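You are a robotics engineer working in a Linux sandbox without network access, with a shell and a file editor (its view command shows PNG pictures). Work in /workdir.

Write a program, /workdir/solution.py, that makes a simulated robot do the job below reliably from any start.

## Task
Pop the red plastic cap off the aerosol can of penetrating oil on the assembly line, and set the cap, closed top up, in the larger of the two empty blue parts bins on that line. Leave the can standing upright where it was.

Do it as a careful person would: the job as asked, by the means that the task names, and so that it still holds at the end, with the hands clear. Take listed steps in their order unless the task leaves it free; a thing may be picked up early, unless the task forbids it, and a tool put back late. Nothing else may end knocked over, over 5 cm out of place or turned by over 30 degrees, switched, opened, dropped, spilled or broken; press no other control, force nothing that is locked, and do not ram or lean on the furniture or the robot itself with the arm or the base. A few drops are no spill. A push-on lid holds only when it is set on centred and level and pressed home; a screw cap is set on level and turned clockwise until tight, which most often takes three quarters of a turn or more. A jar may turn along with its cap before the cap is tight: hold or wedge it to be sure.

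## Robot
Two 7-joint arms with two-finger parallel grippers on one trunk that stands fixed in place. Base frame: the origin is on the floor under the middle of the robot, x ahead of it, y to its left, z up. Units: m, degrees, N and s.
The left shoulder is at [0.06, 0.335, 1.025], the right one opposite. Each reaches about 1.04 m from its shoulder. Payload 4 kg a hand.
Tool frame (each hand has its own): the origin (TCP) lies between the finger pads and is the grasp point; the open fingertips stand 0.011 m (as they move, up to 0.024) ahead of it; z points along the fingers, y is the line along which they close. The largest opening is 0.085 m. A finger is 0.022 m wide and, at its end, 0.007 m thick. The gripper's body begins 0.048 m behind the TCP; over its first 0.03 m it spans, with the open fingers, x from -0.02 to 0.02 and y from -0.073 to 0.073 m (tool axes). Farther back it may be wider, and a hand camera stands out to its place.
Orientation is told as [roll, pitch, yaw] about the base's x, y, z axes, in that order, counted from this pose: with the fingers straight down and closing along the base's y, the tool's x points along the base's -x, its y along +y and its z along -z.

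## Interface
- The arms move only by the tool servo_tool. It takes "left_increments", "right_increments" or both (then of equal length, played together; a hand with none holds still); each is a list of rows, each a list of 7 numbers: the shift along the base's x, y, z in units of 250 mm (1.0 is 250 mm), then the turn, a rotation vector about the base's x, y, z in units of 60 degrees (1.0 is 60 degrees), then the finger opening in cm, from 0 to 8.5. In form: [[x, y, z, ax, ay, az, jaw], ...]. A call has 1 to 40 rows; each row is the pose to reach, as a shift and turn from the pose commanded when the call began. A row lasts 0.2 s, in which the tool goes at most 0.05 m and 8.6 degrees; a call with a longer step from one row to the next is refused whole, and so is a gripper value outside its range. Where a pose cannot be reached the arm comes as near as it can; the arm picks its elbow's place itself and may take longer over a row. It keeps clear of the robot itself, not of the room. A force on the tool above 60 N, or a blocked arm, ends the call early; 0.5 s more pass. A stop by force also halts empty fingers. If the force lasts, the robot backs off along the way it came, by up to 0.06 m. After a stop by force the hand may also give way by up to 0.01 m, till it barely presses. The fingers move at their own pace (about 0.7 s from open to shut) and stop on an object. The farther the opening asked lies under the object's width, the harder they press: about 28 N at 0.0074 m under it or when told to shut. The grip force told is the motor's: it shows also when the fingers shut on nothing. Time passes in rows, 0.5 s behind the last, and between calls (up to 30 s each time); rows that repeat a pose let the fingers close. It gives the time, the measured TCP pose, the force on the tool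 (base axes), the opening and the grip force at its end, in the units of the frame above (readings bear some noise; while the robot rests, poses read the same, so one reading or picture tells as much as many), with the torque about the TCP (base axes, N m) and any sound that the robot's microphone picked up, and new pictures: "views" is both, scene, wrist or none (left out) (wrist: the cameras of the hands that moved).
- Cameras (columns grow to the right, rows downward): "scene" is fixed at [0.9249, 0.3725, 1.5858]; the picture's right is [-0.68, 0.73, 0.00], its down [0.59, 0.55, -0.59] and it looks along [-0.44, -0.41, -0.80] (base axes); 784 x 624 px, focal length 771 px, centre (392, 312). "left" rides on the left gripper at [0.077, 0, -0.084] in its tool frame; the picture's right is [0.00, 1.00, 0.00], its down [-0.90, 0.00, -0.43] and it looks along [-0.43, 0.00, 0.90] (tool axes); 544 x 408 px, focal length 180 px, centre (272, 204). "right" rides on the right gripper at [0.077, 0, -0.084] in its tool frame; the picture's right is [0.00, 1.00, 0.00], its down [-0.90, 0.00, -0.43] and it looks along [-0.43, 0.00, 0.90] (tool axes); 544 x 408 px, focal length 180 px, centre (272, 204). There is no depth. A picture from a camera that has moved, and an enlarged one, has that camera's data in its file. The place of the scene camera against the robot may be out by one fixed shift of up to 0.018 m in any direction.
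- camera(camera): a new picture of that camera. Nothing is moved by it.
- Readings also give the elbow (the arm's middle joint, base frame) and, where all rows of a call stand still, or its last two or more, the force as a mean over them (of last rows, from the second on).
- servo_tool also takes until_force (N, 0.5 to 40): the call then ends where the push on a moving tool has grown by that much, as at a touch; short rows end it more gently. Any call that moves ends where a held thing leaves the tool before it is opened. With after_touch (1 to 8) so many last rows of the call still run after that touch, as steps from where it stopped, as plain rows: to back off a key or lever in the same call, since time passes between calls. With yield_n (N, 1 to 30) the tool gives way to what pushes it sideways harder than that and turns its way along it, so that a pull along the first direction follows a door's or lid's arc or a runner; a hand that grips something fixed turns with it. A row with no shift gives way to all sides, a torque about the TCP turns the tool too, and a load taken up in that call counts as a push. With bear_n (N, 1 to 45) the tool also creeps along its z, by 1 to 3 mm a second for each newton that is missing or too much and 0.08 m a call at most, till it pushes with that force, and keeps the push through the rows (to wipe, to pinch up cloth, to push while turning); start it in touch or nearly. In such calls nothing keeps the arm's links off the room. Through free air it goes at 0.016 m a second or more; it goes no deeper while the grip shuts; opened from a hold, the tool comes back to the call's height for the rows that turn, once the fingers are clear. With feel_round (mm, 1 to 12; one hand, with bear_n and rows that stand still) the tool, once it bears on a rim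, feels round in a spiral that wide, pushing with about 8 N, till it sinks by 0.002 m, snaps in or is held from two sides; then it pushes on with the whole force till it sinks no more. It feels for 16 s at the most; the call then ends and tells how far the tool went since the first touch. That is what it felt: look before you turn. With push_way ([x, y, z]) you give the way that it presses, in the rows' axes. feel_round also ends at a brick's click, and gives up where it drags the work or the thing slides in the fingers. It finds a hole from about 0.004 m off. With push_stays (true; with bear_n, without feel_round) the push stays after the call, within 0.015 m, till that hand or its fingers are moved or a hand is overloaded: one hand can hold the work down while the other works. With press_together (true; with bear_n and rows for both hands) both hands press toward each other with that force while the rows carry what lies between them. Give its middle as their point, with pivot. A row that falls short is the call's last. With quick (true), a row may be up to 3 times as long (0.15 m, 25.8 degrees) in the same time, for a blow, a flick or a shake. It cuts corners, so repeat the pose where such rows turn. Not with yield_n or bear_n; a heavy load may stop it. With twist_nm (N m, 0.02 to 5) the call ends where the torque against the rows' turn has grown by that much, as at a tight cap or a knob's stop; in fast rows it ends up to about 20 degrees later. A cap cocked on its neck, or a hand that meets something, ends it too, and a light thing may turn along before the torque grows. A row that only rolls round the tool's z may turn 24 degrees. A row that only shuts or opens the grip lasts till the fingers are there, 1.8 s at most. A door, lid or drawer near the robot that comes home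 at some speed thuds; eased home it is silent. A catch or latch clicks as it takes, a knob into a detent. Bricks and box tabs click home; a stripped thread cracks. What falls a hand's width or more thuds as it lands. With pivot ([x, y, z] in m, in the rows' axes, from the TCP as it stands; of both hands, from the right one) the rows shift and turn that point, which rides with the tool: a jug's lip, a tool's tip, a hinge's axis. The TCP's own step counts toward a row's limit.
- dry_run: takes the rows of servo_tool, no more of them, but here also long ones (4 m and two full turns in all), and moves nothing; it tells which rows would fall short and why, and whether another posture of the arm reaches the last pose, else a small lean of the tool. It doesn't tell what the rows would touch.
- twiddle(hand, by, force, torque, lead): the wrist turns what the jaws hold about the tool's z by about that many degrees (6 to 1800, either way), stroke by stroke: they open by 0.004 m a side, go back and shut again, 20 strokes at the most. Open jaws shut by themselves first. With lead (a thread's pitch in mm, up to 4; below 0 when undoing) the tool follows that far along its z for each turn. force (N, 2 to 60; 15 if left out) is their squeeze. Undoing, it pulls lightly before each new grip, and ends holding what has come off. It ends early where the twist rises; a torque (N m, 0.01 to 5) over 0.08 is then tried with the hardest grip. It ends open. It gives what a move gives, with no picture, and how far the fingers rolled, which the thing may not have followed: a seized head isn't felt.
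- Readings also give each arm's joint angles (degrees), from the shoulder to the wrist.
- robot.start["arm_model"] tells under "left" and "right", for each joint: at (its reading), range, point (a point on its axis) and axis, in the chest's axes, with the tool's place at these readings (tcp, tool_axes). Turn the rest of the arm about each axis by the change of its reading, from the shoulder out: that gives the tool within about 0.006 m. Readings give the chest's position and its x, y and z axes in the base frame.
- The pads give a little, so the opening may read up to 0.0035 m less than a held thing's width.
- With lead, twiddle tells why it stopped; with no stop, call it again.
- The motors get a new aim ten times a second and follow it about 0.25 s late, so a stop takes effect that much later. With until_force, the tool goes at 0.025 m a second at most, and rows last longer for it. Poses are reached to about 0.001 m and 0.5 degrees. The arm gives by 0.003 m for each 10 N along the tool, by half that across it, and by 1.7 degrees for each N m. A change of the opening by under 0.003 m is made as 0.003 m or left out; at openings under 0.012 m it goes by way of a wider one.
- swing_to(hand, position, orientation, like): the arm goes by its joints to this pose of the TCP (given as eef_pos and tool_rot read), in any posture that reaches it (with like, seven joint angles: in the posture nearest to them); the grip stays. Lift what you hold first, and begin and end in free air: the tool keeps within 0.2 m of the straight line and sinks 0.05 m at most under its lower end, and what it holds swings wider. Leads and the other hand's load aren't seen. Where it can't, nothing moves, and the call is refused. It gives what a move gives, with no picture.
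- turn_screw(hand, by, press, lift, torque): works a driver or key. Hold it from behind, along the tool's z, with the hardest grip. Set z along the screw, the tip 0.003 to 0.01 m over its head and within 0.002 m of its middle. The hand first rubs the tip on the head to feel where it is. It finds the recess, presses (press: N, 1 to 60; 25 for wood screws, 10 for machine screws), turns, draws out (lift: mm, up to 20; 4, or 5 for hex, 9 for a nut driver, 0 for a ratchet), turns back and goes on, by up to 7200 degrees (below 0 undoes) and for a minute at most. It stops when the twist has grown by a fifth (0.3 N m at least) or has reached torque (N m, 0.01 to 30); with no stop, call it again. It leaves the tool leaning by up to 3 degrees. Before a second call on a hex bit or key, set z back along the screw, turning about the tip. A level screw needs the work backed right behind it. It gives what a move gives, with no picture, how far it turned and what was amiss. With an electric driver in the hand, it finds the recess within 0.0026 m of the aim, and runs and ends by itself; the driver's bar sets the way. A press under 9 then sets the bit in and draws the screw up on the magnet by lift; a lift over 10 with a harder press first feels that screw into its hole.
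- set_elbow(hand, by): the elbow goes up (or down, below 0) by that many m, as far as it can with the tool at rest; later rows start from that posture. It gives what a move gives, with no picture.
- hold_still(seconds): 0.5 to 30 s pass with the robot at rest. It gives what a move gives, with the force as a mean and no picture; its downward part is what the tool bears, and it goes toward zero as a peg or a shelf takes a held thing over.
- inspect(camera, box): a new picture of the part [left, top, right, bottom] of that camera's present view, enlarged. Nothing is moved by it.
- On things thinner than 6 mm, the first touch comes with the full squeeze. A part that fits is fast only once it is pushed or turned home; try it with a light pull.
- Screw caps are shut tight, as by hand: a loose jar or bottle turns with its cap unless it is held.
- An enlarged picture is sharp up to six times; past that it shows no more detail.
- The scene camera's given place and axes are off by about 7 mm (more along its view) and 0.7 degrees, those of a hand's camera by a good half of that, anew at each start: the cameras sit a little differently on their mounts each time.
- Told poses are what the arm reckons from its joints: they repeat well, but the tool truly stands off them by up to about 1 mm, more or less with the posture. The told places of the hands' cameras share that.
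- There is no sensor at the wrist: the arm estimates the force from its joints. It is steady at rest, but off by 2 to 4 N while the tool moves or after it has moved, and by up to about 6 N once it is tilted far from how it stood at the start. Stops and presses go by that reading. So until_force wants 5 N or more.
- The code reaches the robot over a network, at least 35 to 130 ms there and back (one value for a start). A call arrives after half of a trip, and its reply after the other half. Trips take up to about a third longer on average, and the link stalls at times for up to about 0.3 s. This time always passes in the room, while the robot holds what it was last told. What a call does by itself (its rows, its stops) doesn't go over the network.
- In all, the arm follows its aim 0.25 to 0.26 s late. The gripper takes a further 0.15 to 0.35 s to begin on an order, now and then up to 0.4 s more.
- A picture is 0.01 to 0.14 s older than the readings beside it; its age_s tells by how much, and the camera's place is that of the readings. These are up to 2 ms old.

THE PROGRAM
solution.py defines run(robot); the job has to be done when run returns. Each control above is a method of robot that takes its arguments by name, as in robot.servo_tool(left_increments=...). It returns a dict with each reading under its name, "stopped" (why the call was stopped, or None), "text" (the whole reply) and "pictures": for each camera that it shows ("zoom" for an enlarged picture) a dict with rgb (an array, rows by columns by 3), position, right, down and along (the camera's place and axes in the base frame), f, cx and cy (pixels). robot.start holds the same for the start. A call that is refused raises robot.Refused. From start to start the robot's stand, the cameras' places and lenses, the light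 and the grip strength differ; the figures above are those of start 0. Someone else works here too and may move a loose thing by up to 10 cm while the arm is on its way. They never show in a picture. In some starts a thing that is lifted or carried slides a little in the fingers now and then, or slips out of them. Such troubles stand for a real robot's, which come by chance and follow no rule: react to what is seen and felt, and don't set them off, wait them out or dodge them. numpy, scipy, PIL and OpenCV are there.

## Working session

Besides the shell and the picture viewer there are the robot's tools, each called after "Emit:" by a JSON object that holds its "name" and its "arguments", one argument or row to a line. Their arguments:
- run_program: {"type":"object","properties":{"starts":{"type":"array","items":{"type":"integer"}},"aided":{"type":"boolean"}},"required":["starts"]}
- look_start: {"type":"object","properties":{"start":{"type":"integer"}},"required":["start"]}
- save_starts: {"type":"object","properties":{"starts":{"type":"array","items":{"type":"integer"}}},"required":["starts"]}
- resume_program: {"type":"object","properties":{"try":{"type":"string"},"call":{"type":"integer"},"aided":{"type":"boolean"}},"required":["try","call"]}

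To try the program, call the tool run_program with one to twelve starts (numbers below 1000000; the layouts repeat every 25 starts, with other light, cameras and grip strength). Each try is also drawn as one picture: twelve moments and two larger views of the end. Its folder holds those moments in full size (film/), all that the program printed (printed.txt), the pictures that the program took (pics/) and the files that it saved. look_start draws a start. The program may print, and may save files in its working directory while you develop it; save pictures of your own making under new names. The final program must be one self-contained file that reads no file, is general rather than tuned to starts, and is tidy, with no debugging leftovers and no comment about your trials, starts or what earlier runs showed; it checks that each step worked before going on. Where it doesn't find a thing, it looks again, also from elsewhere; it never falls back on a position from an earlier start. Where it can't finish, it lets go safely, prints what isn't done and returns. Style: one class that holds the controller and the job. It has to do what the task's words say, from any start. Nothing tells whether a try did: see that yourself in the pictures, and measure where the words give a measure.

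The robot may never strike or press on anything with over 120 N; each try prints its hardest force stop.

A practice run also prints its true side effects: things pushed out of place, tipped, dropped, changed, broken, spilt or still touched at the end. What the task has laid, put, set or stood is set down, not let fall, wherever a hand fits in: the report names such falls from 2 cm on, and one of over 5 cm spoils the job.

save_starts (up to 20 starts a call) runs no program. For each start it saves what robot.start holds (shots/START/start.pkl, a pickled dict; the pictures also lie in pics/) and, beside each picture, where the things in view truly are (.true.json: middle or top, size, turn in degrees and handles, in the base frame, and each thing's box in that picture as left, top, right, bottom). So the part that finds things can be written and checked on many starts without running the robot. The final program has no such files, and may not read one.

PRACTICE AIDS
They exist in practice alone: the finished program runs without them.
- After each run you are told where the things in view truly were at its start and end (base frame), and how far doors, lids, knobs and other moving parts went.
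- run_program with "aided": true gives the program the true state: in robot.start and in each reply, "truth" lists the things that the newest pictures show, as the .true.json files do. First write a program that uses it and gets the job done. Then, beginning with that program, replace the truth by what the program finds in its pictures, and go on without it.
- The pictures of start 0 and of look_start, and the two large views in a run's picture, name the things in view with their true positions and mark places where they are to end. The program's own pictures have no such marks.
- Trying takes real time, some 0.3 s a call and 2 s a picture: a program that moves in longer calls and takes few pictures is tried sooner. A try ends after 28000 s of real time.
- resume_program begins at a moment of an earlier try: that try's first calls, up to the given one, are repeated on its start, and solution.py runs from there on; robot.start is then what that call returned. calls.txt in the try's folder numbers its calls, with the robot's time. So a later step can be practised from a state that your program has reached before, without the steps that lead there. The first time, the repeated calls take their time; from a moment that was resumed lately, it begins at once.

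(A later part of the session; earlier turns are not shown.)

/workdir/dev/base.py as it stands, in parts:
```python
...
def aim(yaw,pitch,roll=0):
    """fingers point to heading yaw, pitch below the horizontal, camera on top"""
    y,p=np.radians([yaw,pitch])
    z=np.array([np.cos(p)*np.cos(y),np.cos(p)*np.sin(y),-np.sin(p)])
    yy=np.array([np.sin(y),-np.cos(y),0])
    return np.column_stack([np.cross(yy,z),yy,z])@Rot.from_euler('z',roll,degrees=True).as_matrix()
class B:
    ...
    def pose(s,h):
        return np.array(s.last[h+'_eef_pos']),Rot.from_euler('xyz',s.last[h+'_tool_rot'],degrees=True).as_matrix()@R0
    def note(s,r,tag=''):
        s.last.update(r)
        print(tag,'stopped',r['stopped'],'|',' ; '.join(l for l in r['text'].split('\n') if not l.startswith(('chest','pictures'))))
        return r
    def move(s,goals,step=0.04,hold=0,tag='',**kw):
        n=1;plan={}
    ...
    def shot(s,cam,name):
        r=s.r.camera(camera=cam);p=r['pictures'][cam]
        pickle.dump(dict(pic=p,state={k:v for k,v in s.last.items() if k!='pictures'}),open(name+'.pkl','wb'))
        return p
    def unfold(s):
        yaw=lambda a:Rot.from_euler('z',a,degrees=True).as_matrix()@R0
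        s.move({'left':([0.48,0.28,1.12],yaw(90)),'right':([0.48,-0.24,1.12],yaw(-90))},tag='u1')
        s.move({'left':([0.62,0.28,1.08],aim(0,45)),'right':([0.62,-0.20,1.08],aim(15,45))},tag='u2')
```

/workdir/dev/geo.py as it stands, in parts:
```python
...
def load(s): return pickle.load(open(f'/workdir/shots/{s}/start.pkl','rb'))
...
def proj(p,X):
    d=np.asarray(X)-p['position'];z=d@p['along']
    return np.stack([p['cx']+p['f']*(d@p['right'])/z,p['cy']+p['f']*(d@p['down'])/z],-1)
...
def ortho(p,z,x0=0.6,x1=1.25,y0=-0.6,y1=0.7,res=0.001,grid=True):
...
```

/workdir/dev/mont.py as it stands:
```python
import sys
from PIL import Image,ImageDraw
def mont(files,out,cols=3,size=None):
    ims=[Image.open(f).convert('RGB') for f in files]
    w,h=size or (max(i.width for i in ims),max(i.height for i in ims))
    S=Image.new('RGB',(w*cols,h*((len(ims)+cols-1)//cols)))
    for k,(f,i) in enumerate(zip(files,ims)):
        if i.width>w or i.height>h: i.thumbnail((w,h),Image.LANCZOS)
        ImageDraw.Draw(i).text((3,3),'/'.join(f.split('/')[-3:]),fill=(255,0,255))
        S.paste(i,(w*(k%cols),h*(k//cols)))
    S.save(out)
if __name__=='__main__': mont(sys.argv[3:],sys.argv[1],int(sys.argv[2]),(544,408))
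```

View /workdir/dev/m.png

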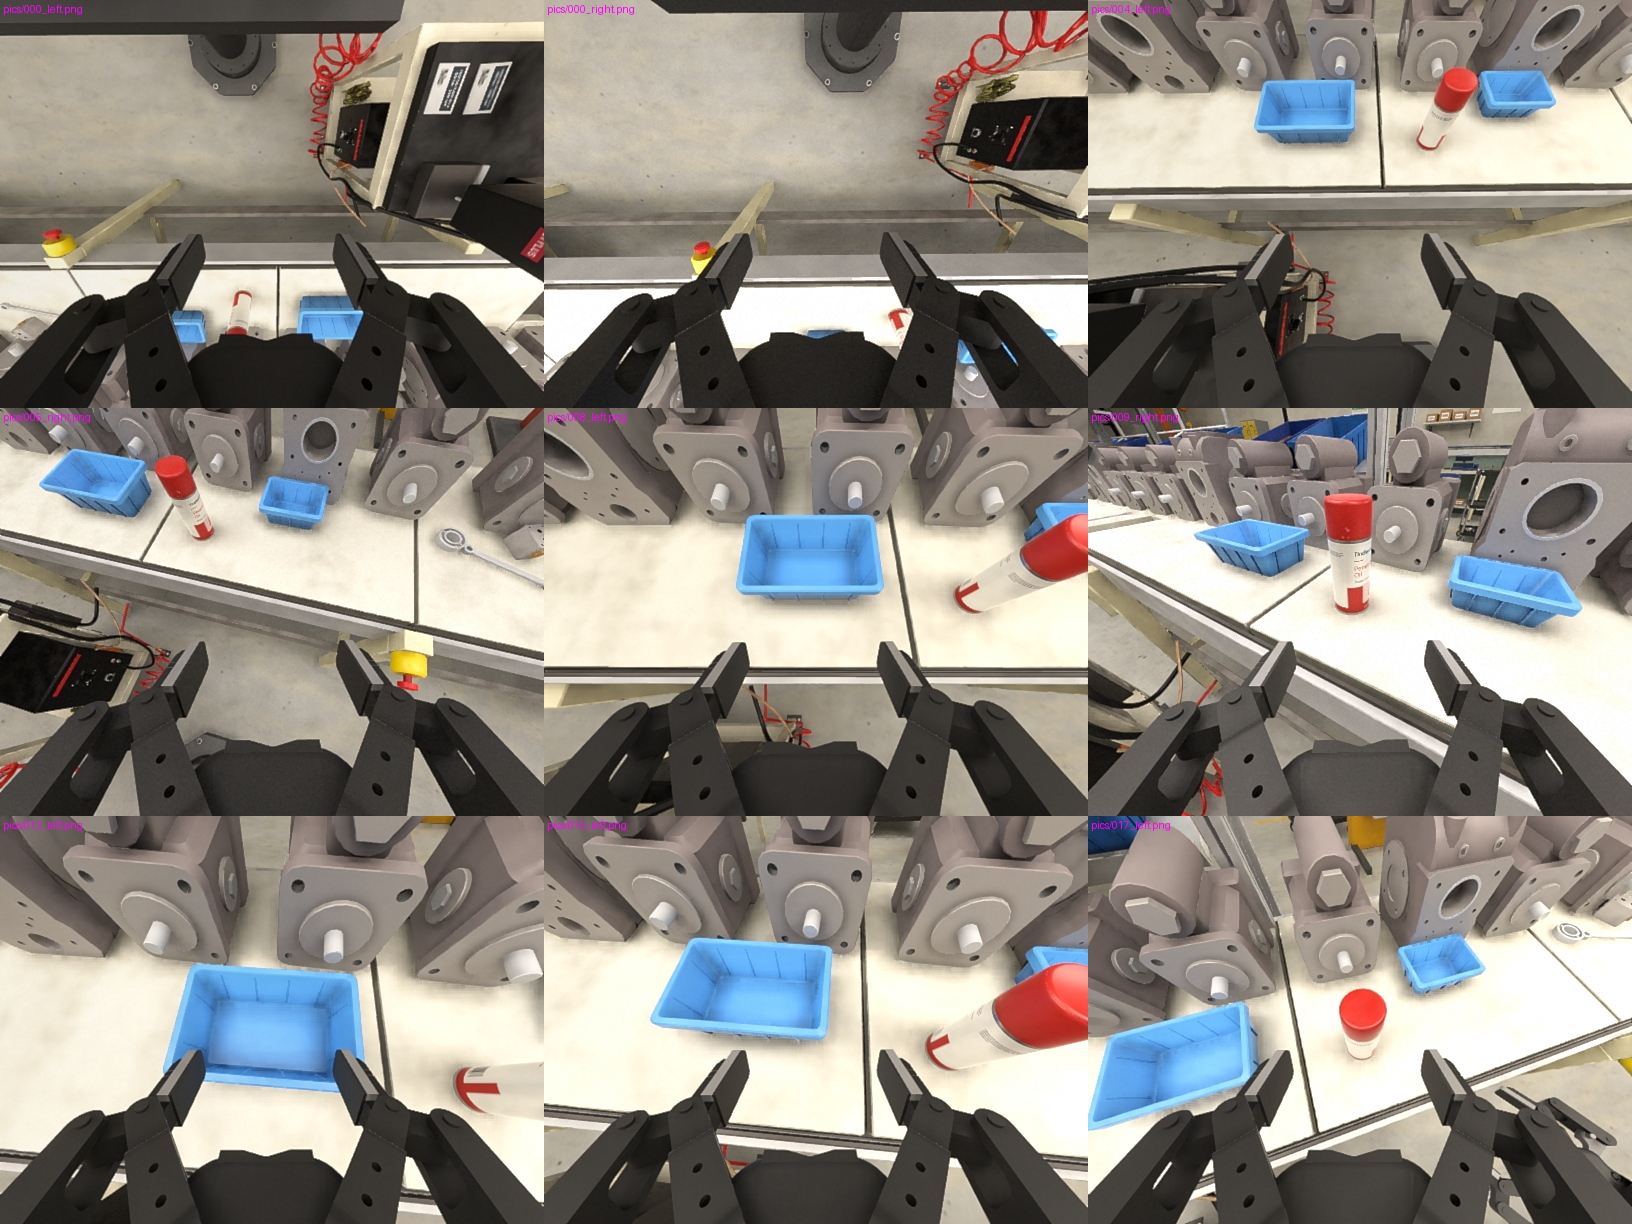

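```bash
cd /workdir/dev; python3 -c "
from geo import *
from scipy.spatial.transform import Rotation as Rot
R='/workdir/runs/004_start1/'
ims=[]
for n in ('l2','l1'):
    p=pickle.load(open(R+n+'.pkl','rb'))['pic']
    row=[]
    for z in (0.783,0.855):
        im=ortho(p,z,0.9,1.1,0.26,0.56,res=0.0004,grid=False)
        for x in np.arange(0.9,1.1,0.02):
            r=int((1.1-x)/0.0004);cv2.line(im,(0,r),(30,r),(255,0,0),1);cv2.line(im,(360,r),(390,r),(255,0,0),1);cv2.putText(im,f'{x:.2f}',(2,r-2),0,0.4,(255,0,255),1)
        for y in np.arange(0.26,0.56,0.02):
            c=int((0.56-y)/0.0004);cv2.line(im,(c,240),(c,260),(255,0,0),1);cv2.putText(im,f'{y:.2f}',(c+2,12),0,0.4,(255,0,255),1)
        row.append(im)
    ims.append(np.hstack(row))
Image.fromarray(np.vstack(ims)).save('o.png')
# gripper outline
R0=np.diag([-1.,1,-1])
out=[]
for s,h in ((6,'right'),(5,'left'),(11,'left'),(20,'left'),(1,'left'),(10,'left')):
    d=load(s);p=d['pictures']['scene'];t=np.array(d[h+'_eef_pos'])
    c=proj(p,t+[0,0,0.07]);k=4;W=80
    M=np.float32([[k,0,-k*(c[0]-W)+k/2-.5],[0,k,-k*(c[1]-W)+k/2-.5]])
    im=cv2.warpAffine(p['rgb'],M,(2*W*k,2*W*k),flags=cv2.INTER_CUBIC)
    im=(255*(im/255.)**0.55).astype(np.uint8)
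    for zz in np.arange(0,0.17,0.02):
        for xx in np.arange(-0.08,0.081,0.02):
            q=(proj(p,t+R0@[xx,0,-zz])-(c-W))*k
            cv2.circle(im,tuple(q.astype(int)),2,(255,0,0) if abs(xx)<1e-6 else (0,255,0),-1)
    out.append(im)
Image.fromarray(np.vstack([np.hstack(out[:3]),np.hstack(out[3:])])).save('g.png')
"
```

```text
(no output)
```

View /workdir/dev/o.png

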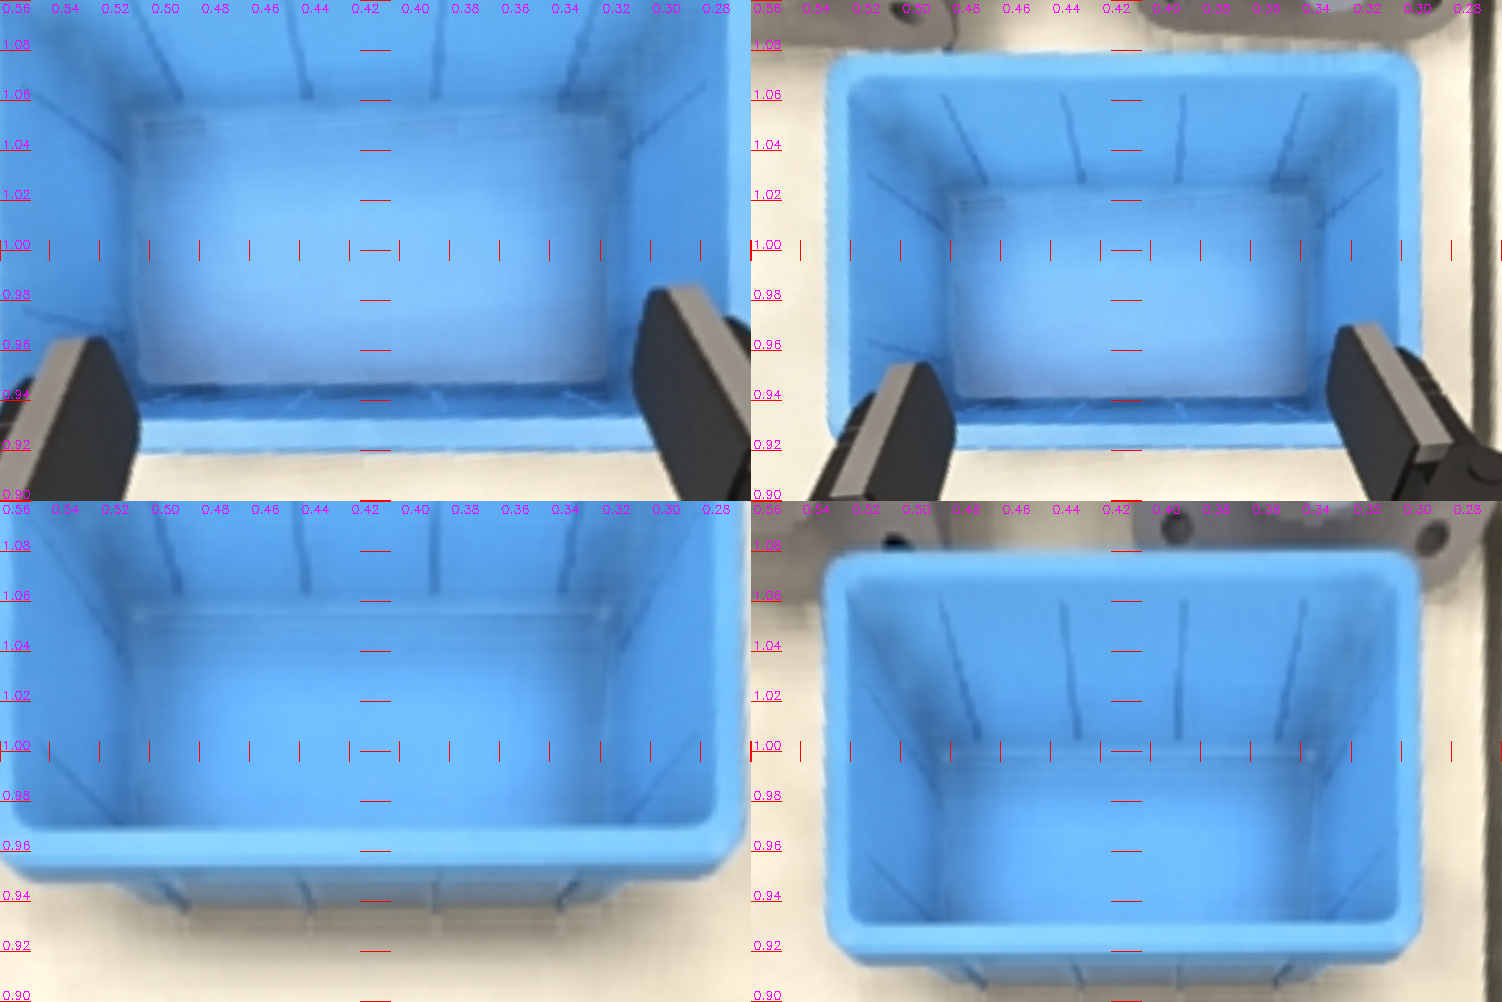

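View /workdir/dev/g.png

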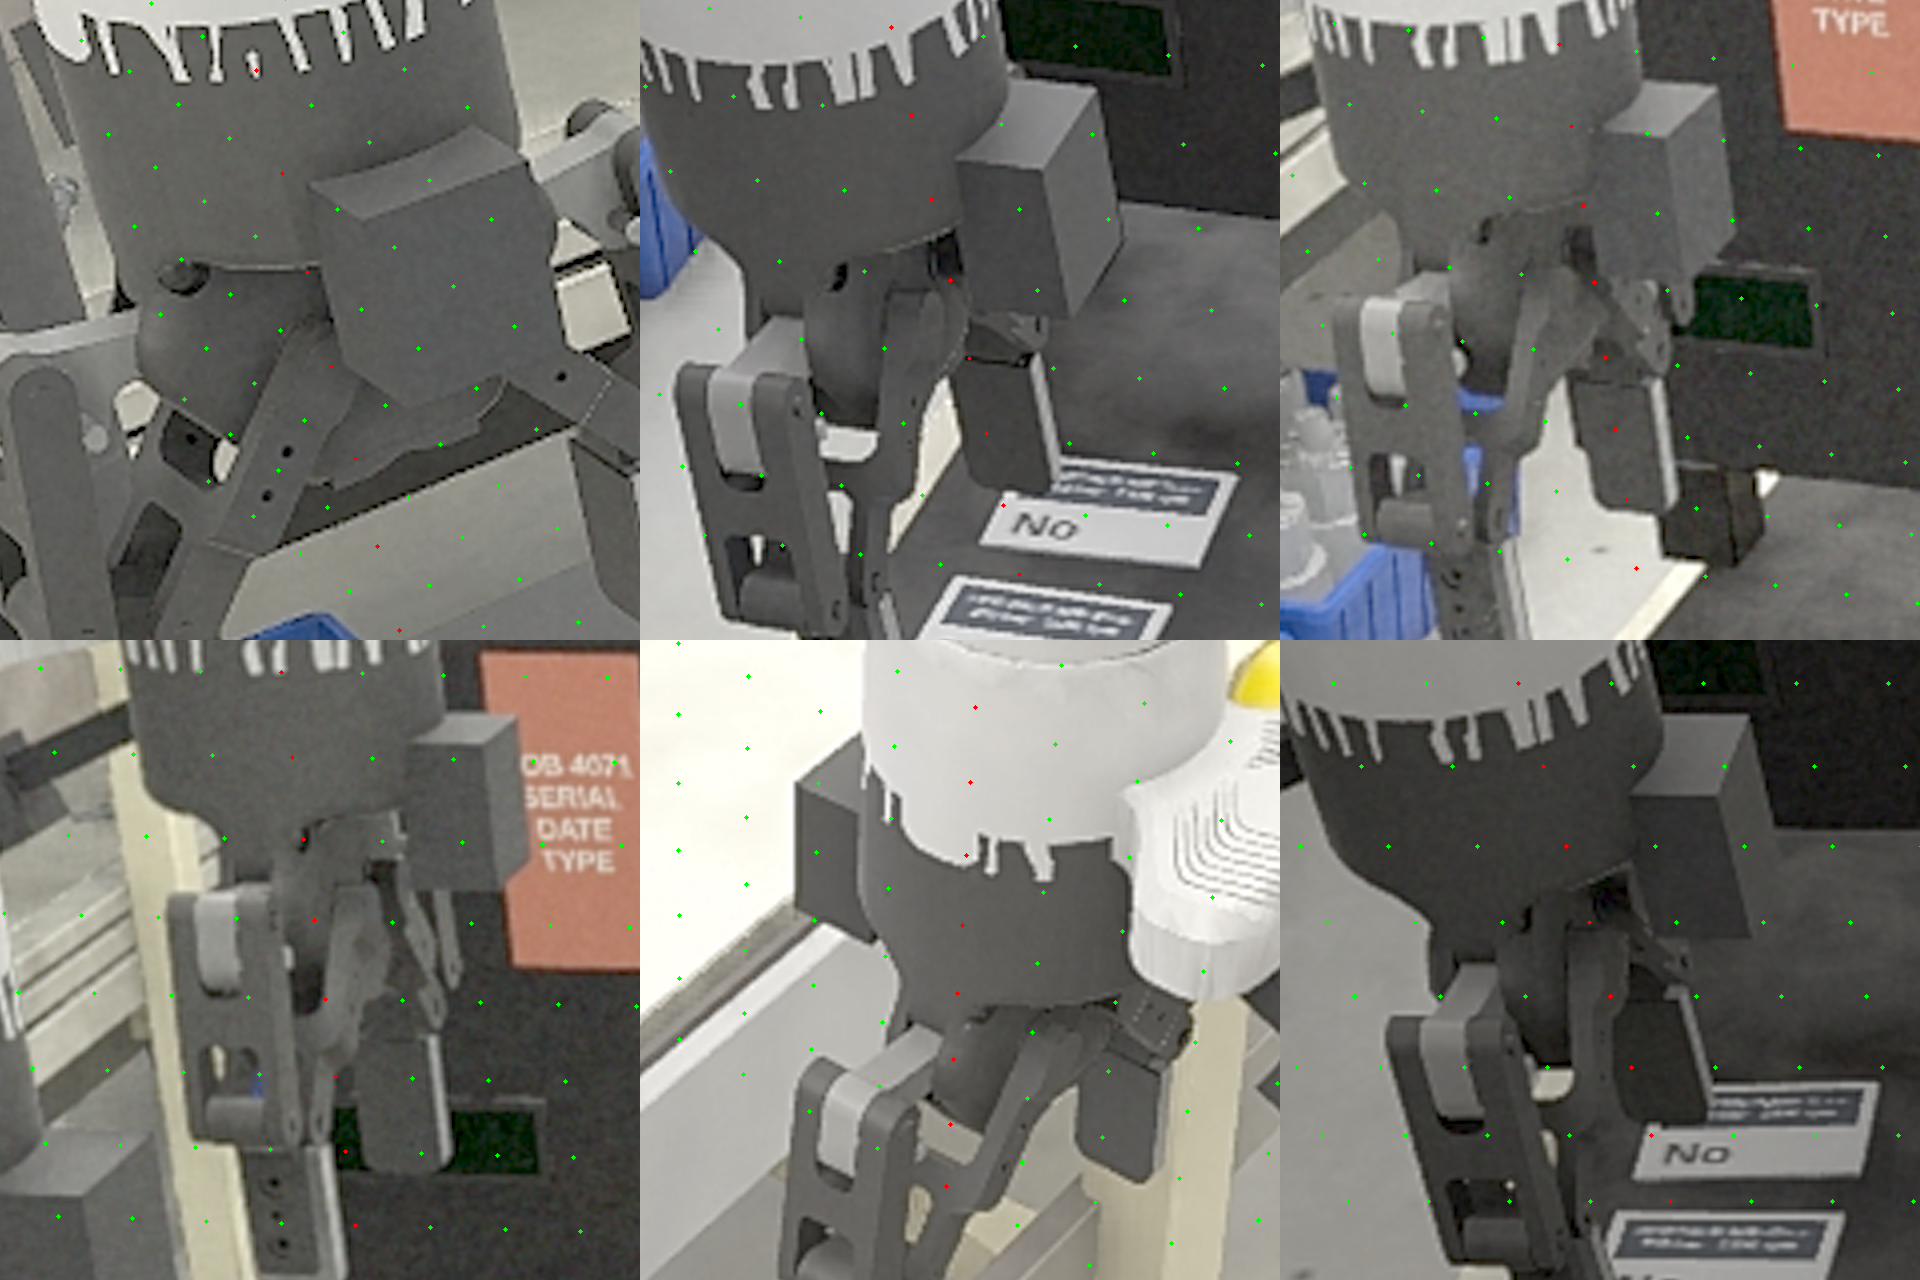

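```bash
cd /workdir; python3 - <<'E'
import re
s=open('dev/base.py').read()
s=s.replace("""        print(tag,'stopped',r['stopped'],'|',' ; '.join(l for l in r['text'].split('\\n') if not l.startswith(('chest','pictures'))))
""","""        L=s.last
        f=lambda h:f"{h[0].upper()} {L[h+'_eef_pos']} {L[h+'_tool_rot']} F{L[h+'_force']} T{L[h+'_wrist_torque']} w{L[h+'_gripper_width']} g{L[h+'_grip_force']}"
        extra=[l for l in r['text'].split('\\n') if not l.startswith(('chest','pictures','left','right','clock'))]
        print(f"[{tag}] t={L['clock']} stop={r['stopped']} {extra}\\n     {f('left')}\\n     {f('right')}")
        for t in r.get('truth') or []:
            if t['name'] in('lid','penetrating oil can'): print('       ',t['name'],t['centre'],t['tilt'],t['yaw'],t['size'])
""")
open('dev/base.py','w').write(s)
E
cat dev/base.py > solution.py; cat >> solution.py <<'E'
def run(robot):
    b=B(robot)
    b.unfold()
    T=robot.camera(camera='left')['truth']
    print(T)
    can=np.array([t for t in T if 'can' in t['name']][0]['centre'])
    bin_=np.array(max([t for t in T if 'bin' in t['name']],key=lambda t:t['size'][1])['centre'])
    RR=aim(38,15);pr=np.array([can[0],can[1],0.83])
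    RL=aim(-16,46);pl=np.array([can[0],can[1],0.947])
    b.move({'right':(pr-0.12*RR[:,2],RR),'left':(pl-0.14*RL[:,2],RL)},tag='pre')
    b.shot('left','l0');b.shot('right','r0')
    b.move({'right':(pr,RR)},step=0.015,hold=1,tag='in')
    b.shot('right','r1')
    b.jaw['right']=0
    b.move({'right':(None,None)},hold=5,tag='grip')
    b.shot('right','r2');b.shot('left','l1')
    b.move({'left':(pl,RL)},step=0.015,hold=1,tag='in')
    b.shot('left','l2');b.shot('right','r3');b.shot('scene','s1')
    b.jaw['left']=0
    b.move({'left':(None,None)},hold=5,tag='grip')
    b.shot('left','l3')
    for k in range(8):
        r=b.note(robot.servo_tool(left_increments=[[0,0,0.002/0.25,0,0,0,0],[0,0,0.004/0.25,0,0,0,0],[0,0,0.004/0.25,0,0,0,0]],views='wrist'),'pull')
    b.move({'left':(pl+[0,0,0.07],RL)},step=0.015,tag='up',views='wrist')
    b.shot('right','r4');b.shot('left','l4')
    RB=aim(4,46)
    b.move({'left':([bin_[0]-0.02,bin_[1]-0.02,0.97],RB)},step=0.025,tag='over',views='wrist')
    b.move({'left':([bin_[0],bin_[1],0.85],RB)},step=0.02,tag='low',views='wrist')
    b.move({'left':([bin_[0],bin_[1],0.81],RB)},step=0.004,tag='down',until_force=5,views='both')
    b.shot('right','r5');b.shot('left','l5')
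    b.jaw['left']=8.5
    b.move({'left':(None,None)},hold=4,tag='open',views='wrist')
    p,_=b.pose('left')
    b.move({'left':(p+[-0.02,0,0.12],RB)},step=0.02,tag='away',views='wrist')
    b.jaw['right']=8.5
    b.move({'right':(None,None)},hold=4,tag='open')
    b.move({'right':(pr-0.14*RR[:,2],RR)},step=0.02,tag='away',views='wrist')
E
```

```text
(no output)
```

Emit:
{"name": "run_program", "arguments": {
  "starts": [1],
  "aided": true
}}

```text
start 1: the program crashed; ended at 6 s after 3 calls; force stops 0; side effects: none; picture: runs/005_start1/film.png
truly, at the start (base frame, m): penetrating oil can middle [0.94, 0.09, 0.861], turned 0.0 degrees
truly, at the end (base frame, m): penetrating oil can middle [0.94, 0.09, 0.861], turned 0.0 degrees; lid middle [0.94, 0.09, 0.933], turned 0.0 degrees; assembly line stop button middle [0.665, -0.49, 0.765], slid to 0.0 (shut 0.0, open 0.01); marking machine head middle [0.515, 0.699, 0.972], slid to 0.0 (shut -0.007, open 0.022)
truly, parts that move: marking machine head slides from -7 (shut) to 22 (open) mm: 0 at the start, 0 to 0 on the way, 0 at the end; assembly line stop button slides from 0 (shut) to 10 (open) mm: 0 at the start, 0 to 0 on the way, 0 at the end
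[u1] t=3.1 stop=None []
     L [0.4799, 0.2802, 1.1201] [0.3, 0.1, 90.0] F[-1.6, -0.9, 0.9] T[0.16, -0.42, 0.07] w0.0852 g0.1
     R [0.4798, -0.2402, 1.1198] [0.1, -0.1, -90.1] F[-0.1, 1.9, -0.9] T[-0.26, -0.03, 0.0] w0.0852 g0.1
        penetrating oil can [0.94, 0.09, 0.861] 0 0.0 [0.066, 0.066, 0.162]
[u2] t=6.3 stop=None []
     L [0.62, 0.2805, 1.0794] [0.0, 44.7, -179.8] F[-1.6, -1.5, 4.7] T[0.05, 0.32, 0.23] w0.0852 g0.0
     R [0.6205, -0.1991, 1.0801] [-0.1, 44.8, -164.9] F[-1.9, 0.5, -0.6] T[-0.26, -0.31, -0.1] w0.0852 g0.1
        penetrating oil can [0.94, 0.09, 0.861] 0 0.0 [0.066, 0.066, 0.162]
        lid [0.94, 0.09, 0.933] 0 0.0 [0.066, 0.066, 0.046]
[{'name': 'penetrating oil can', 'centre': [0.94, 0.09, 0.861], 'size': [0.066, 0.066, 0.162], 'yaw': 0.0, 'tilt': 0, 'foot_top_z': [0.78, 0.941]}, {'name': 'lid', 'centre': [0.94, 0.09, 0.933], 'size': [0.066, 0.066, 0.046], 'yaw': 0.0, 'tilt': 0, 'foot_top_z': [0.91, 0.956]}, {'name': 'assembly line stop button', 'centre': [0.665, -0.49, 0.765], 'handles': [[0.665, -0.49, 0.765]], 'moves': 'slides', 'axis': [1.0, 0.0, 0.0], 'now': 0.0, 'shut_open': [0.0, 0.01]}, {'name': 'marking machine head', 'centre': [0.515, 0.699, 0.972], 'moves': 'slides', 'axis': [0.0, 0.0, -1.0], 'now': 0.0, 'shut_open': [-0.007, 0.022]}]
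Traceback (most recent call last):
  File "solution.py", line 48, in run
    bin_=np.array(max([t for t in T if 'bin' in t['name']],key=lambda t:t['size'][1])['centre'])
                  ~~~^^^^^^^^^^^^^^^^^^^^^^^^^^^^^^^^^^^^^^^^^^^^^^^^^^^^^^^^^^^^^^^^
ValueError: max() iterable argument is empty
```

```bash
cd /workdir; sed -i "s/^    bin_=np.array(max.*/    bin_=can+[0.06,0.319,0]/" solution.py
```

```text
(no output)
```

Emit:
{"name": "run_program", "arguments": {
  "starts": [1],
  "aided": true
}}

```text
start 1: the program ran to its end; ended at 49 s after 37 calls; force stops 0; side effects: store lubricant can tipped; store lubricant can was pushed out of place; picture: runs/006_start1/film.png
truly, at the start (base frame, m): penetrating oil can middle [0.94, 0.09, 0.861], turned 0.0 degrees
truly, at the end (base frame, m): penetrating oil can middle [1.008, 0.153, 0.813], turned -48.0 degrees; parts bin middle [1.0, 0.409, 0.817], turned 0.0 degrees; lid middle [1.021, 0.405, 0.806], turned 25.0 degrees; parts bin middle [1.065, -0.145, 0.81], turned 0.0 degrees; pump body middle [1.218, 0.321, 0.907], turned -93.0 degrees; pump body middle [1.214, 0.571, 0.907], turned -93.0 degrees; pump body middle [1.204, 0.071, 0.907], turned -93.0 degrees; pump casing middle [1.24, -0.18, 0.92], turned -90.0 degrees
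truly, parts that move: marking machine head slides from -7 (shut) to 22 (open) mm: 0 at the start, 0 to 0 on the way, 0 at the end; assembly line stop button slides from 0 (shut) to 10 (open) mm: 0 at the start, 0 to 0 on the way, 0 at the end
138.7] F[-1.0, 0.8, 3.7] T[-0.43, 0.02, -0.17] w0.0657 g25.8
        penetrating oil can [0.97, 0.116, 0.866] 33 10.0 [0.066, 0.066, 0.162]
        lid [1.004, 0.409, 0.832] 34 18.0 [0.066, 0.066, 0.046]
[down] t=39.9 stop=stopped in row 7 (left hand): the force on the tool changed by as much as was asked; the commanded pose now lies on the row's line, as far along as the tool got ['stops so far: 2', "stopped in row 7 (left hand): the force on the tool changed by as much as was asked; the commanded pose now lies on the row's line, as far along as the tool got"]
     L [1.001, 0.4089, 0.8349] [0.4, 44.1, -175.9] F[0.4, -0.5, 4.5] T[0.0, 0.29, 0.37] w0.0647 g24.6
     R [0.9392, 0.0911, 0.833] [3.2, 75.4, -138.8] F[-0.5, 1.5, 2.0] T[-0.4, 0.02, -0.16] w0.0657 g25.5
        penetrating oil can [0.97, 0.116, 0.866] 33 10.0 [0.066, 0.066, 0.162]
        lid [1.005, 0.41, 0.82] 33 17.0 [0.066, 0.066, 0.046]
[open] t=42.8 stop=None ['stops so far: 2']
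     L [1.0007, 0.4089, 0.8379] [0.4, 44.1, -175.9] F[-1.3, -0.9, 3.2] T[0.11, 0.09, 0.1] w0.0848 g0.1
     R [0.9393, 0.0911, 0.833] [3.1, 75.4, -138.9] F[-0.3, 1.5, 1.1] T[-0.37, 0.03, -0.14] w0.0657 g25.0
        penetrating oil can [0.97, 0.116, 0.865] 33 10.0 [0.066, 0.066, 0.162]
        lid [1.021, 0.405, 0.806] 0 25.0 [0.066, 0.066, 0.046]
[away] t=44.8 stop=None ['stops so far: 2']
     L [0.9804, 0.4095, 0.9578] [-0.2, 43.8, -175.7] F[-0.1, -1.5, 2.8] T[0.15, 0.22, 0.31] w0.0848 g0.1
     R [0.9392, 0.0911, 0.833] [3.0, 75.4, -139.0] F[-0.5, 1.3, 1.0] T[-0.41, 0.08, -0.12] w0.0657 g25.5
        penetrating oil can [0.97, 0.116, 0.865] 33 10.0 [0.066, 0.066, 0.162]
        lid [1.021, 0.405, 0.806] 0 25.0 [0.066, 0.066, 0.046]
[open] t=46.7 stop=None ['stops so far: 2']
     L [0.9808, 0.4093, 0.9575] [-0.2, 43.9, -175.7] F[-0.6, -1.9, 4.3] T[0.27, 0.33, 0.22] w0.0848 g0.0
     R [0.9392, 0.0911, 0.8329] [3.1, 75.3, -138.9] F[-0.5, 1.9, 0.2] T[-0.36, 0.04, -0.17] w0.0848 g0.0
        penetrating oil can [1.008, 0.153, 0.813] 90 -48.0 [0.066, 0.066, 0.162]
        lid [1.021, 0.405, 0.806] 0 25.0 [0.066, 0.066, 0.046]
[away] t=48.7 stop=None ['stops so far: 2']
     L [0.9807, 0.4093, 0.9575] [-0.2, 43.8, -175.7] F[-0.1, -0.1, 3.5] T[0.1, 0.26, 0.08] w0.0848 g0.2
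     R [0.8335, 0.0059, 0.8661] [0.9, 75.5, -141.2] F[-1.8, 0.6, 0.2] T[-0.24, 0.02, -0.12] w0.0848 g0.0
        penetrating oil can [1.008, 0.153, 0.813] 90 -48.0 [0.066, 0.066, 0.162]
        lid [1.021, 0.405, 0.806] 0 25.0 [0.066, 0.066, 0.046]
```

```bash
cd /workdir/runs/006_start1; cut -c1-260 printed.txt | head -120;  python3 /workdir/dev/mont.py /workdir/dev/m.png 4 $(ls pics/*left.png pics/*right.png | sort | tail -n +4 | head -20)
```

```text
[u1] t=3.0 stop=None []
     L [0.4802, 0.28, 1.1203] [0.2, 0.2, 90.2] F[-1.4, -1.4, 1.2] T[0.21, -0.44, 0.02] w0.0852 g0.1
     R [0.4799, -0.2402, 1.1205] [0.1, 0.0, -90.1] F[1.3, 2.0, -0.2] T[-0.27, 0.15, -0.03] w0.0852 g0.1
        penetrating oil can [0.94, 0.09, 0.861] 0 0.0 [0.066, 0.066, 0.162]
[u2] t=6.2 stop=None []
     L [0.6196, 0.2801, 1.0796] [-0.4, 44.9, 179.5] F[-0.6, -1.7, 3.5] T[0.1, 0.24, 0.29] w0.0852 g0.0
     R [0.6204, -0.1992, 1.0799] [-0.3, 44.8, -165.3] F[-2.0, 0.4, -0.7] T[-0.22, -0.33, -0.09] w0.0852 g0.1
        penetrating oil can [0.94, 0.09, 0.861] 0 0.0 [0.066, 0.066, 0.162]
        lid [0.94, 0.09, 0.933] 0 0.0 [0.066, 0.066, 0.046]
[{'name': 'penetrating oil can', 'centre': [0.94, 0.09, 0.861], 'size': [0.066, 0.066, 0.162], 'yaw': 0.0, 'tilt': 0, 'foot_top_z': [0.78, 0.941]}, {'name': 'lid', 'centre': [0.94, 0.09, 0.933], 'size': [0.066, 0.066, 0.046], 'yaw': 0.0, 'tilt': 0, 'foot_top_z
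[pre] t=9.1 stop=None []
     L [0.8464, 0.1169, 1.0475] [-0.1, 43.7, 164.1] F[-0.5, -1.4, 5.6] T[0.39, 0.37, 0.24] w0.0852 g0.1
     R [0.8485, 0.0183, 0.8601] [0.0, 75.2, -141.8] F[-0.7, 1.8, -0.6] T[-0.28, -0.08, -0.09] w0.0852 g0.1
        penetrating oil can [0.94, 0.09, 0.861] 0 0.0 [0.066, 0.066, 0.162]
        lid [0.94, 0.09, 0.933] 0 0.0 [0.066, 0.066, 0.046]
[in] t=11.9 stop=None []
     L [0.8464, 0.117, 1.0478] [-0.1, 43.7, 164.1] F[-0.7, -2.0, 5.5] T[0.45, 0.33, 0.31] w0.0852 g0.0
     R [0.9402, 0.0898, 0.83] [0.3, 75.1, -141.6] F[-1.0, 1.6, 0.8] T[-0.43, -0.02, -0.07] w0.0852 g0.2
        penetrating oil can [0.94, 0.09, 0.861] 0 0.0 [0.066, 0.066, 0.162]
        lid [0.94, 0.09, 0.933] 0 0.0 [0.066, 0.066, 0.046]
[grip] t=14.3 stop=None []
     L [0.8464, 0.1169, 1.0477] [-0.1, 43.7, 164.1] F[-0.9, -2.1, 5.4] T[0.44, 0.3, 0.32] w0.0852 g0.1
     R [0.9399, 0.0898, 0.8304] [0.3, 75.2, -141.8] F[-0.4, 2.2, 0.0] T[-0.41, -0.15, -0.07] w0.0657 g25.3
        penetrating oil can [0.94, 0.09, 0.861] 0 -1.0 [0.066, 0.066, 0.162]
        lid [0.94, 0.09, 0.933] 0 -1.0 [0.066, 0.066, 0.046]
[in] t=17.2 stop=None []
     L [0.9404, 0.0901, 0.9471] [0.3, 44.1, 164.4] F[0.0, -1.8, 2.7] T[0.27, 0.17, 0.13] w0.0852 g0.0
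     R [0.94, 0.0898, 0.8304] [0.4, 75.2, -141.8] F[-0.9, 1.3, -0.1] T[-0.26, -0.15, -0.09] w0.0657 g25.7
        penetrating oil can [0.94, 0.09, 0.861] 0 -1.0 [0.066, 0.066, 0.162]
        lid [0.94, 0.09, 0.933] 0 -1.0 [0.066, 0.066, 0.046]
[grip] t=19.8 stop=None []
     L [0.94, 0.0897, 0.9471] [0.3, 44.1, 164.3] F[-1.1, -2.0, 3.4] T[0.27, 0.17, 0.21] w0.0653 g25.4
     R [0.94, 0.0898, 0.8304] [0.3, 75.2, -141.8] F[-0.5, 1.4, 0.2] T[-0.32, -0.1, -0.08] w0.0657 g25.8
        penetrating oil can [0.94, 0.09, 0.861] 0 -1.0 [0.066, 0.066, 0.162]
        lid [0.94, 0.09, 0.933] 0 -1.0 [0.066, 0.066, 0.046]
[pull] t=21.0 stop=None []
     L [0.9404, 0.0896, 0.9481] [0.3, 44.1, 164.3] F[-0.2, -2.5, -0.4] T[0.32, 0.24, 0.2] w0.0653 g25.7
     R [0.9402, 0.09, 0.8316] [0.2, 75.2, -141.9] F[-1.6, 1.9, 1.2] T[-0.31, -0.13, -0.15] w0.0657 g26.2
        penetrating oil can [0.941, 0.09, 0.862] 0 -1.0 [0.066, 0.066, 0.162]
        lid [0.941, 0.09, 0.934] 0 -1.0 [0.066, 0.066, 0.046]
[pull] t=22.1 stop=None []
     L [0.9402, 0.0895, 0.947] [0.4, 43.8, 164.3] F[-0.4, -2.4, -0.7] T[0.22, 0.22, 0.19] w0.0653 g25.2
     R [0.9395, 0.0897, 0.8307] [-0.3, 75.1, -142.4] F[-1.0, 1.9, 1.3] T[-0.27, -0.1, -0.12] w0.0657 g25.5
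        penetrating oil can [0.94, 0.09, 0.861] 0 -1.0 [0.066, 0.066, 0.162]
        lid [0.941, 0.09, 0.933] 0 -1.0 [0.066, 0.066, 0.046]
[pull] t=23.3 stop=None []
     L [0.94, 0.0896, 0.947] [0.4, 43.7, 164.3] F[0.2, -2.3, -0.6] T[0.21, 0.15, 0.15] w0.0653 g25.8
     R [0.9394, 0.0899, 0.8308] [-0.1, 75.1, -142.2] F[-1.6, 1.7, 1.2] T[-0.28, -0.09, -0.08] w0.0657 g25.4
        penetrating oil can [0.94, 0.09, 0.861] 0 -1.0 [0.066, 0.066, 0.162]
        lid [0.94, 0.09, 0.933] 0 -1.0 [0.066, 0.066, 0.046]
[pull] t=24.5 stop=None []
     L [0.9397, 0.0899, 0.9469] [0.2, 43.5, 164.2] F[-0.2, -2.3, -1.0] T[0.15, 0.01, 0.21] w0.0653 g25.9
     R [0.9393, 0.0901, 0.8305] [0.4, 75.3, -141.7] F[-2.7, 1.9, 1.5] T[-0.31, -0.17, -0.07] w0.0657 g25.6
        penetrating oil can [0.94, 0.09, 0.861] 0 -1.0 [0.066, 0.066, 0.162]
        lid [0.94, 0.09, 0.933] 0 -1.0 [0.066, 0.066, 0.046]
[pull] t=25.6 stop=None []
     L [0.9396, 0.09, 0.9474] [0.2, 43.4, 164.2] F[0.9, -2.4, -1.9] T[0.18, -0.04, 0.26] w0.0653 g25.9
     R [0.9395, 0.0901, 0.831] [1.1, 75.3, -141.0] F[-3.7, 1.7, 1.7] T[-0.31, -0.29, -0.04] w0.0657 g25.4
        penetrating oil can [0.94, 0.09, 0.861] 0 -1.0 [0.066, 0.066, 0.162]
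        lid [0.94, 0.09, 0.933] 0 -1.0 [0.066, 0.066, 0.046]
[pull] t=26.8 stop=None []
     L [0.9396, 0.0899, 0.9471] [0.1, 43.2, 164.2] F[1.9, -1.0, -1.0] T[0.09, 0.1, 0.12] w0.0653 g25.4
     R [0.9394, 0.0899, 0.8306] [1.1, 75.3, -141.0] F[-4.0, 2.2, 1.7] T[-0.35, -0.29, -0.1] w0.0657 g25.6
        penetrating oil can [0.94, 0.09, 0.861] 0 -1.0 [0.066, 0.066, 0.162]
        lid [0.94, 0.09, 0.933] 0 -1.0 [0.066, 0.066, 0.046]
[pull] t=28.5 stop=stopped in row 3 (left hand): the arm was blocked; the commanded pose is now the measured one ['stops so far: 1', 'stopped in row 3 (left hand): the arm was blocked; the commanded pose is now the measured one']
     L [0.9397, 0.0897, 0.947] [0.2, 42.9, 164.2] F[-0.5, -2.5, 4.5] T[0.29, 0.36, 0.33] w0.0653 g25.7
     R [0.9396, 0.0897, 0.8306] [1.5, 75.3, -140.6] F[-1.8, 1.6, 2.5] T[-0.36, -0.06, -0.11] w0.0657 g26.2
        penetrating oil can [0.94, 0.09, 0.861] 0 -1.0 [0.066, 0.066, 0.162]
        lid [0.94, 0.09, 0.933] 0 -1.0 [0.066, 0.066, 0.046]
[pull] t=29.6 stop=None ['stops so far: 1']
     L [0.9399, 0.09, 0.9479] [0.2, 42.7, 164.2] F[-1.2, -1.8, 2.8] T[0.34, 0.31, 0.31] w0.0653 g25.3
     R [0.9398, 0.0902, 0.8314] [0.9, 75.3, -141.2] F[-0.9, 1.2, 2.2] T[-0.3, 0.03, -0.1] w0.0657 g25.5
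        penetrating oil can [0.94, 0.09, 0.862] 0 -1.0 [0.066, 0.066, 0.162]
        lid [0.94, 0.09, 0.934] 0 -1.0 [0.066, 0.066, 0.046]
[up] t=31.7 stop=stopped in row 5 (left hand): the arm was blocked; the commanded pose is now the measured one ['stops so far: 2', 'stopped in row 5 (left hand): the arm was blocked; the commanded pose is now the measured one']
     L [0.9387, 0.0913, 0.9473] [-0.2, 40.0, 164.0] F[-0.6, -1.5, 3.0] T[0.25, 0.15, 0.16] w0.0653 g25.4
     R [0.9388, 0.0915, 0.8306] [2.3, 75.3, -139.7] F[-1.0, 1.1, -0.1] T[-0.16, -0.11, 0.01] w0.0657 g26.0
        penetrating oil can [0.939, 0.091, 0.861] 1 -1.0 [0.066, 0.066, 0.162]
        lid [0.938, 0.092, 0.933] 1 -1.0 [0.066, 0.066, 0.046]
[over] t=35.1 stop=None ['heard: pop', 'stops so far: 2']
     L [0.979, 0.3894, 0.9707] [-0.6, 44.1, -176.4] F[-0.8, -1.1, 3.6] T[0.19, 0.2, 0.06] w0.0647 g24.7
     R [0.9392, 0.0911, 0.8329] [3.4, 75.5, -138.7] F[-0.7, 0.9, 3.7] T[-0.42, 0.01, -0.18] w0.0657 g25.3
        penetrating oil can [0.97, 0.116, 0.866] 33 10.0 [0.066, 0.066, 0.162]
        lid [0.983, 0.39, 0.955] 34 17.0 [0.066, 0.066, 0.046]
[low] t=37.9 stop=None ['stops so far: 2']
     L [1.0003, 0.4084, 0.8468] [0.5, 43.9, -175.8] F[0.2, -1.9, 3.9] T[0.11, 0.33, 0.37] w0.0647 g24.8
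     R [0.9392, 0.0911, 0.8329] [3.4, 75.5, -138.7] F[-1.0, 0.8, 3.7] T[-0.43, 0.02, -0.17] w0.0657 g25.8
        penetrating oil can [0.97, 0.116, 0.866] 33 10.0 [0.066, 0.066, 0.162]
        lid [1.004, 0.409, 0.832] 34 18.0 [0.066, 0.066, 0.046]
[down] t=39.9 stop=stopped in row 7 (left hand): the force on the tool changed by as much as was asked; the commanded pose now lies on the row's line, as far along as the tool got ['stops so far: 2', "stopped in row 7 (left hand): the force on the tool changed
     L [1.001, 0.4089, 0.8349] [0.4, 44.1, -175.9] F[0.4, -0.5, 4.5] T[0.0, 0.29, 0.37] w0.0647 g24.6
     R [0.9392, 0.0911, 0.833] [3.2, 75.4, -138.8] F[-0.5, 1.5, 2.0] T[-0.4, 0.02, -0.16] w0.0657 g25.5
        penetrating oil can [0.97, 0.116, 0.866] 33 10.0 [0.066, 0.066, 0.162]
        lid [1.005, 0.41, 0.82] 33 17.0 [0.066, 0.066, 0.046]
[open] t=42.8 stop=None ['stops so far: 2']
     L [1.0007, 0.4089, 0.8379] [0.4, 44.1, -175.9] F[-1.3, -0.9, 3.2] T[0.11, 0.09, 0.1] w0.0848 g0.1
     R [0.9393, 0.0911, 0.833] [3.1, 75.4, -138.9] F[-0.3, 1.5, 1.1] T[-0.37, 0.03, -0.14] w0.0657 g25.0
        penetrating oil can [0.97, 0.116, 0.865] 33 10.0 [0.066, 0.066, 0.162]
        lid [1.021, 0.405, 0.806] 0 25.0 [0.066, 0.066, 0.046]
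[away] t=44.8 stop=None ['stops so far: 2']
     L [0.9804, 0.4095, 0.9578] [-0.2, 43.8, -175.7] F[-0.1, -1.5, 2.8] T[0.15, 0.22, 0.31] w0.0848 g0.1
     R [0.9392, 0.0911, 0.833] [3.0, 75.4, -139.0] F[-0.5, 1.3, 1.0] T[-0.41, 0.08, -0.12] w0.0657 g25.5
        penetrating oil can [0.97, 0.116, 0.865] 33 10.0 [0.066, 0.066, 0.162]
        lid [1.021, 0.405, 0.806] 0 25.0 [0.066, 0.066, 0.046]
[open] t=46.7 stop=None ['stops so far: 2']
     L [0.9808, 0.4093, 0.9575] [-0.2, 43.9, -175.7] F[-0.6, -1.9, 4.3] T[0.27, 0.33, 0.22] w0.0848 g0.0
     R [0.9392, 0.0911, 0.8329] [3.1, 75.3, -138.9] F[-0.5, 1.9, 0.2] T[-0.36, 0.04, -0.17] w0.0848 g0.0
        penetrating oil can [1.008, 0.153, 0.813] 90 -48.0 [0.066, 0.066, 0.162]
        lid [1.021, 0.405, 0.806] 0 25.0 [0.066, 0.066, 0.046]
[away] t=48.7 stop=None ['stops so far: 2']
     L [0.9807, 0.4093, 0.9575] [-0.2, 43.8, -175.7] F[-0.1, -0.1, 3.5] T[0.1, 0.26, 0.08] w0.0848 g0.2
     R [0.8335, 0.0059, 0.8661] [0.9, 75.5, -141.2] F[-1.8, 0.6, 0.2] T[-0.24, 0.02, -0.12] w0.0848 g0.0
        penetrating oil can [1.008, 0.153, 0.813] 90 -48.0 [0.066, 0.066, 0.162]
        lid [1.021, 0.405, 0.806] 0 25.0 [0.066, 0.066, 0.046]
```

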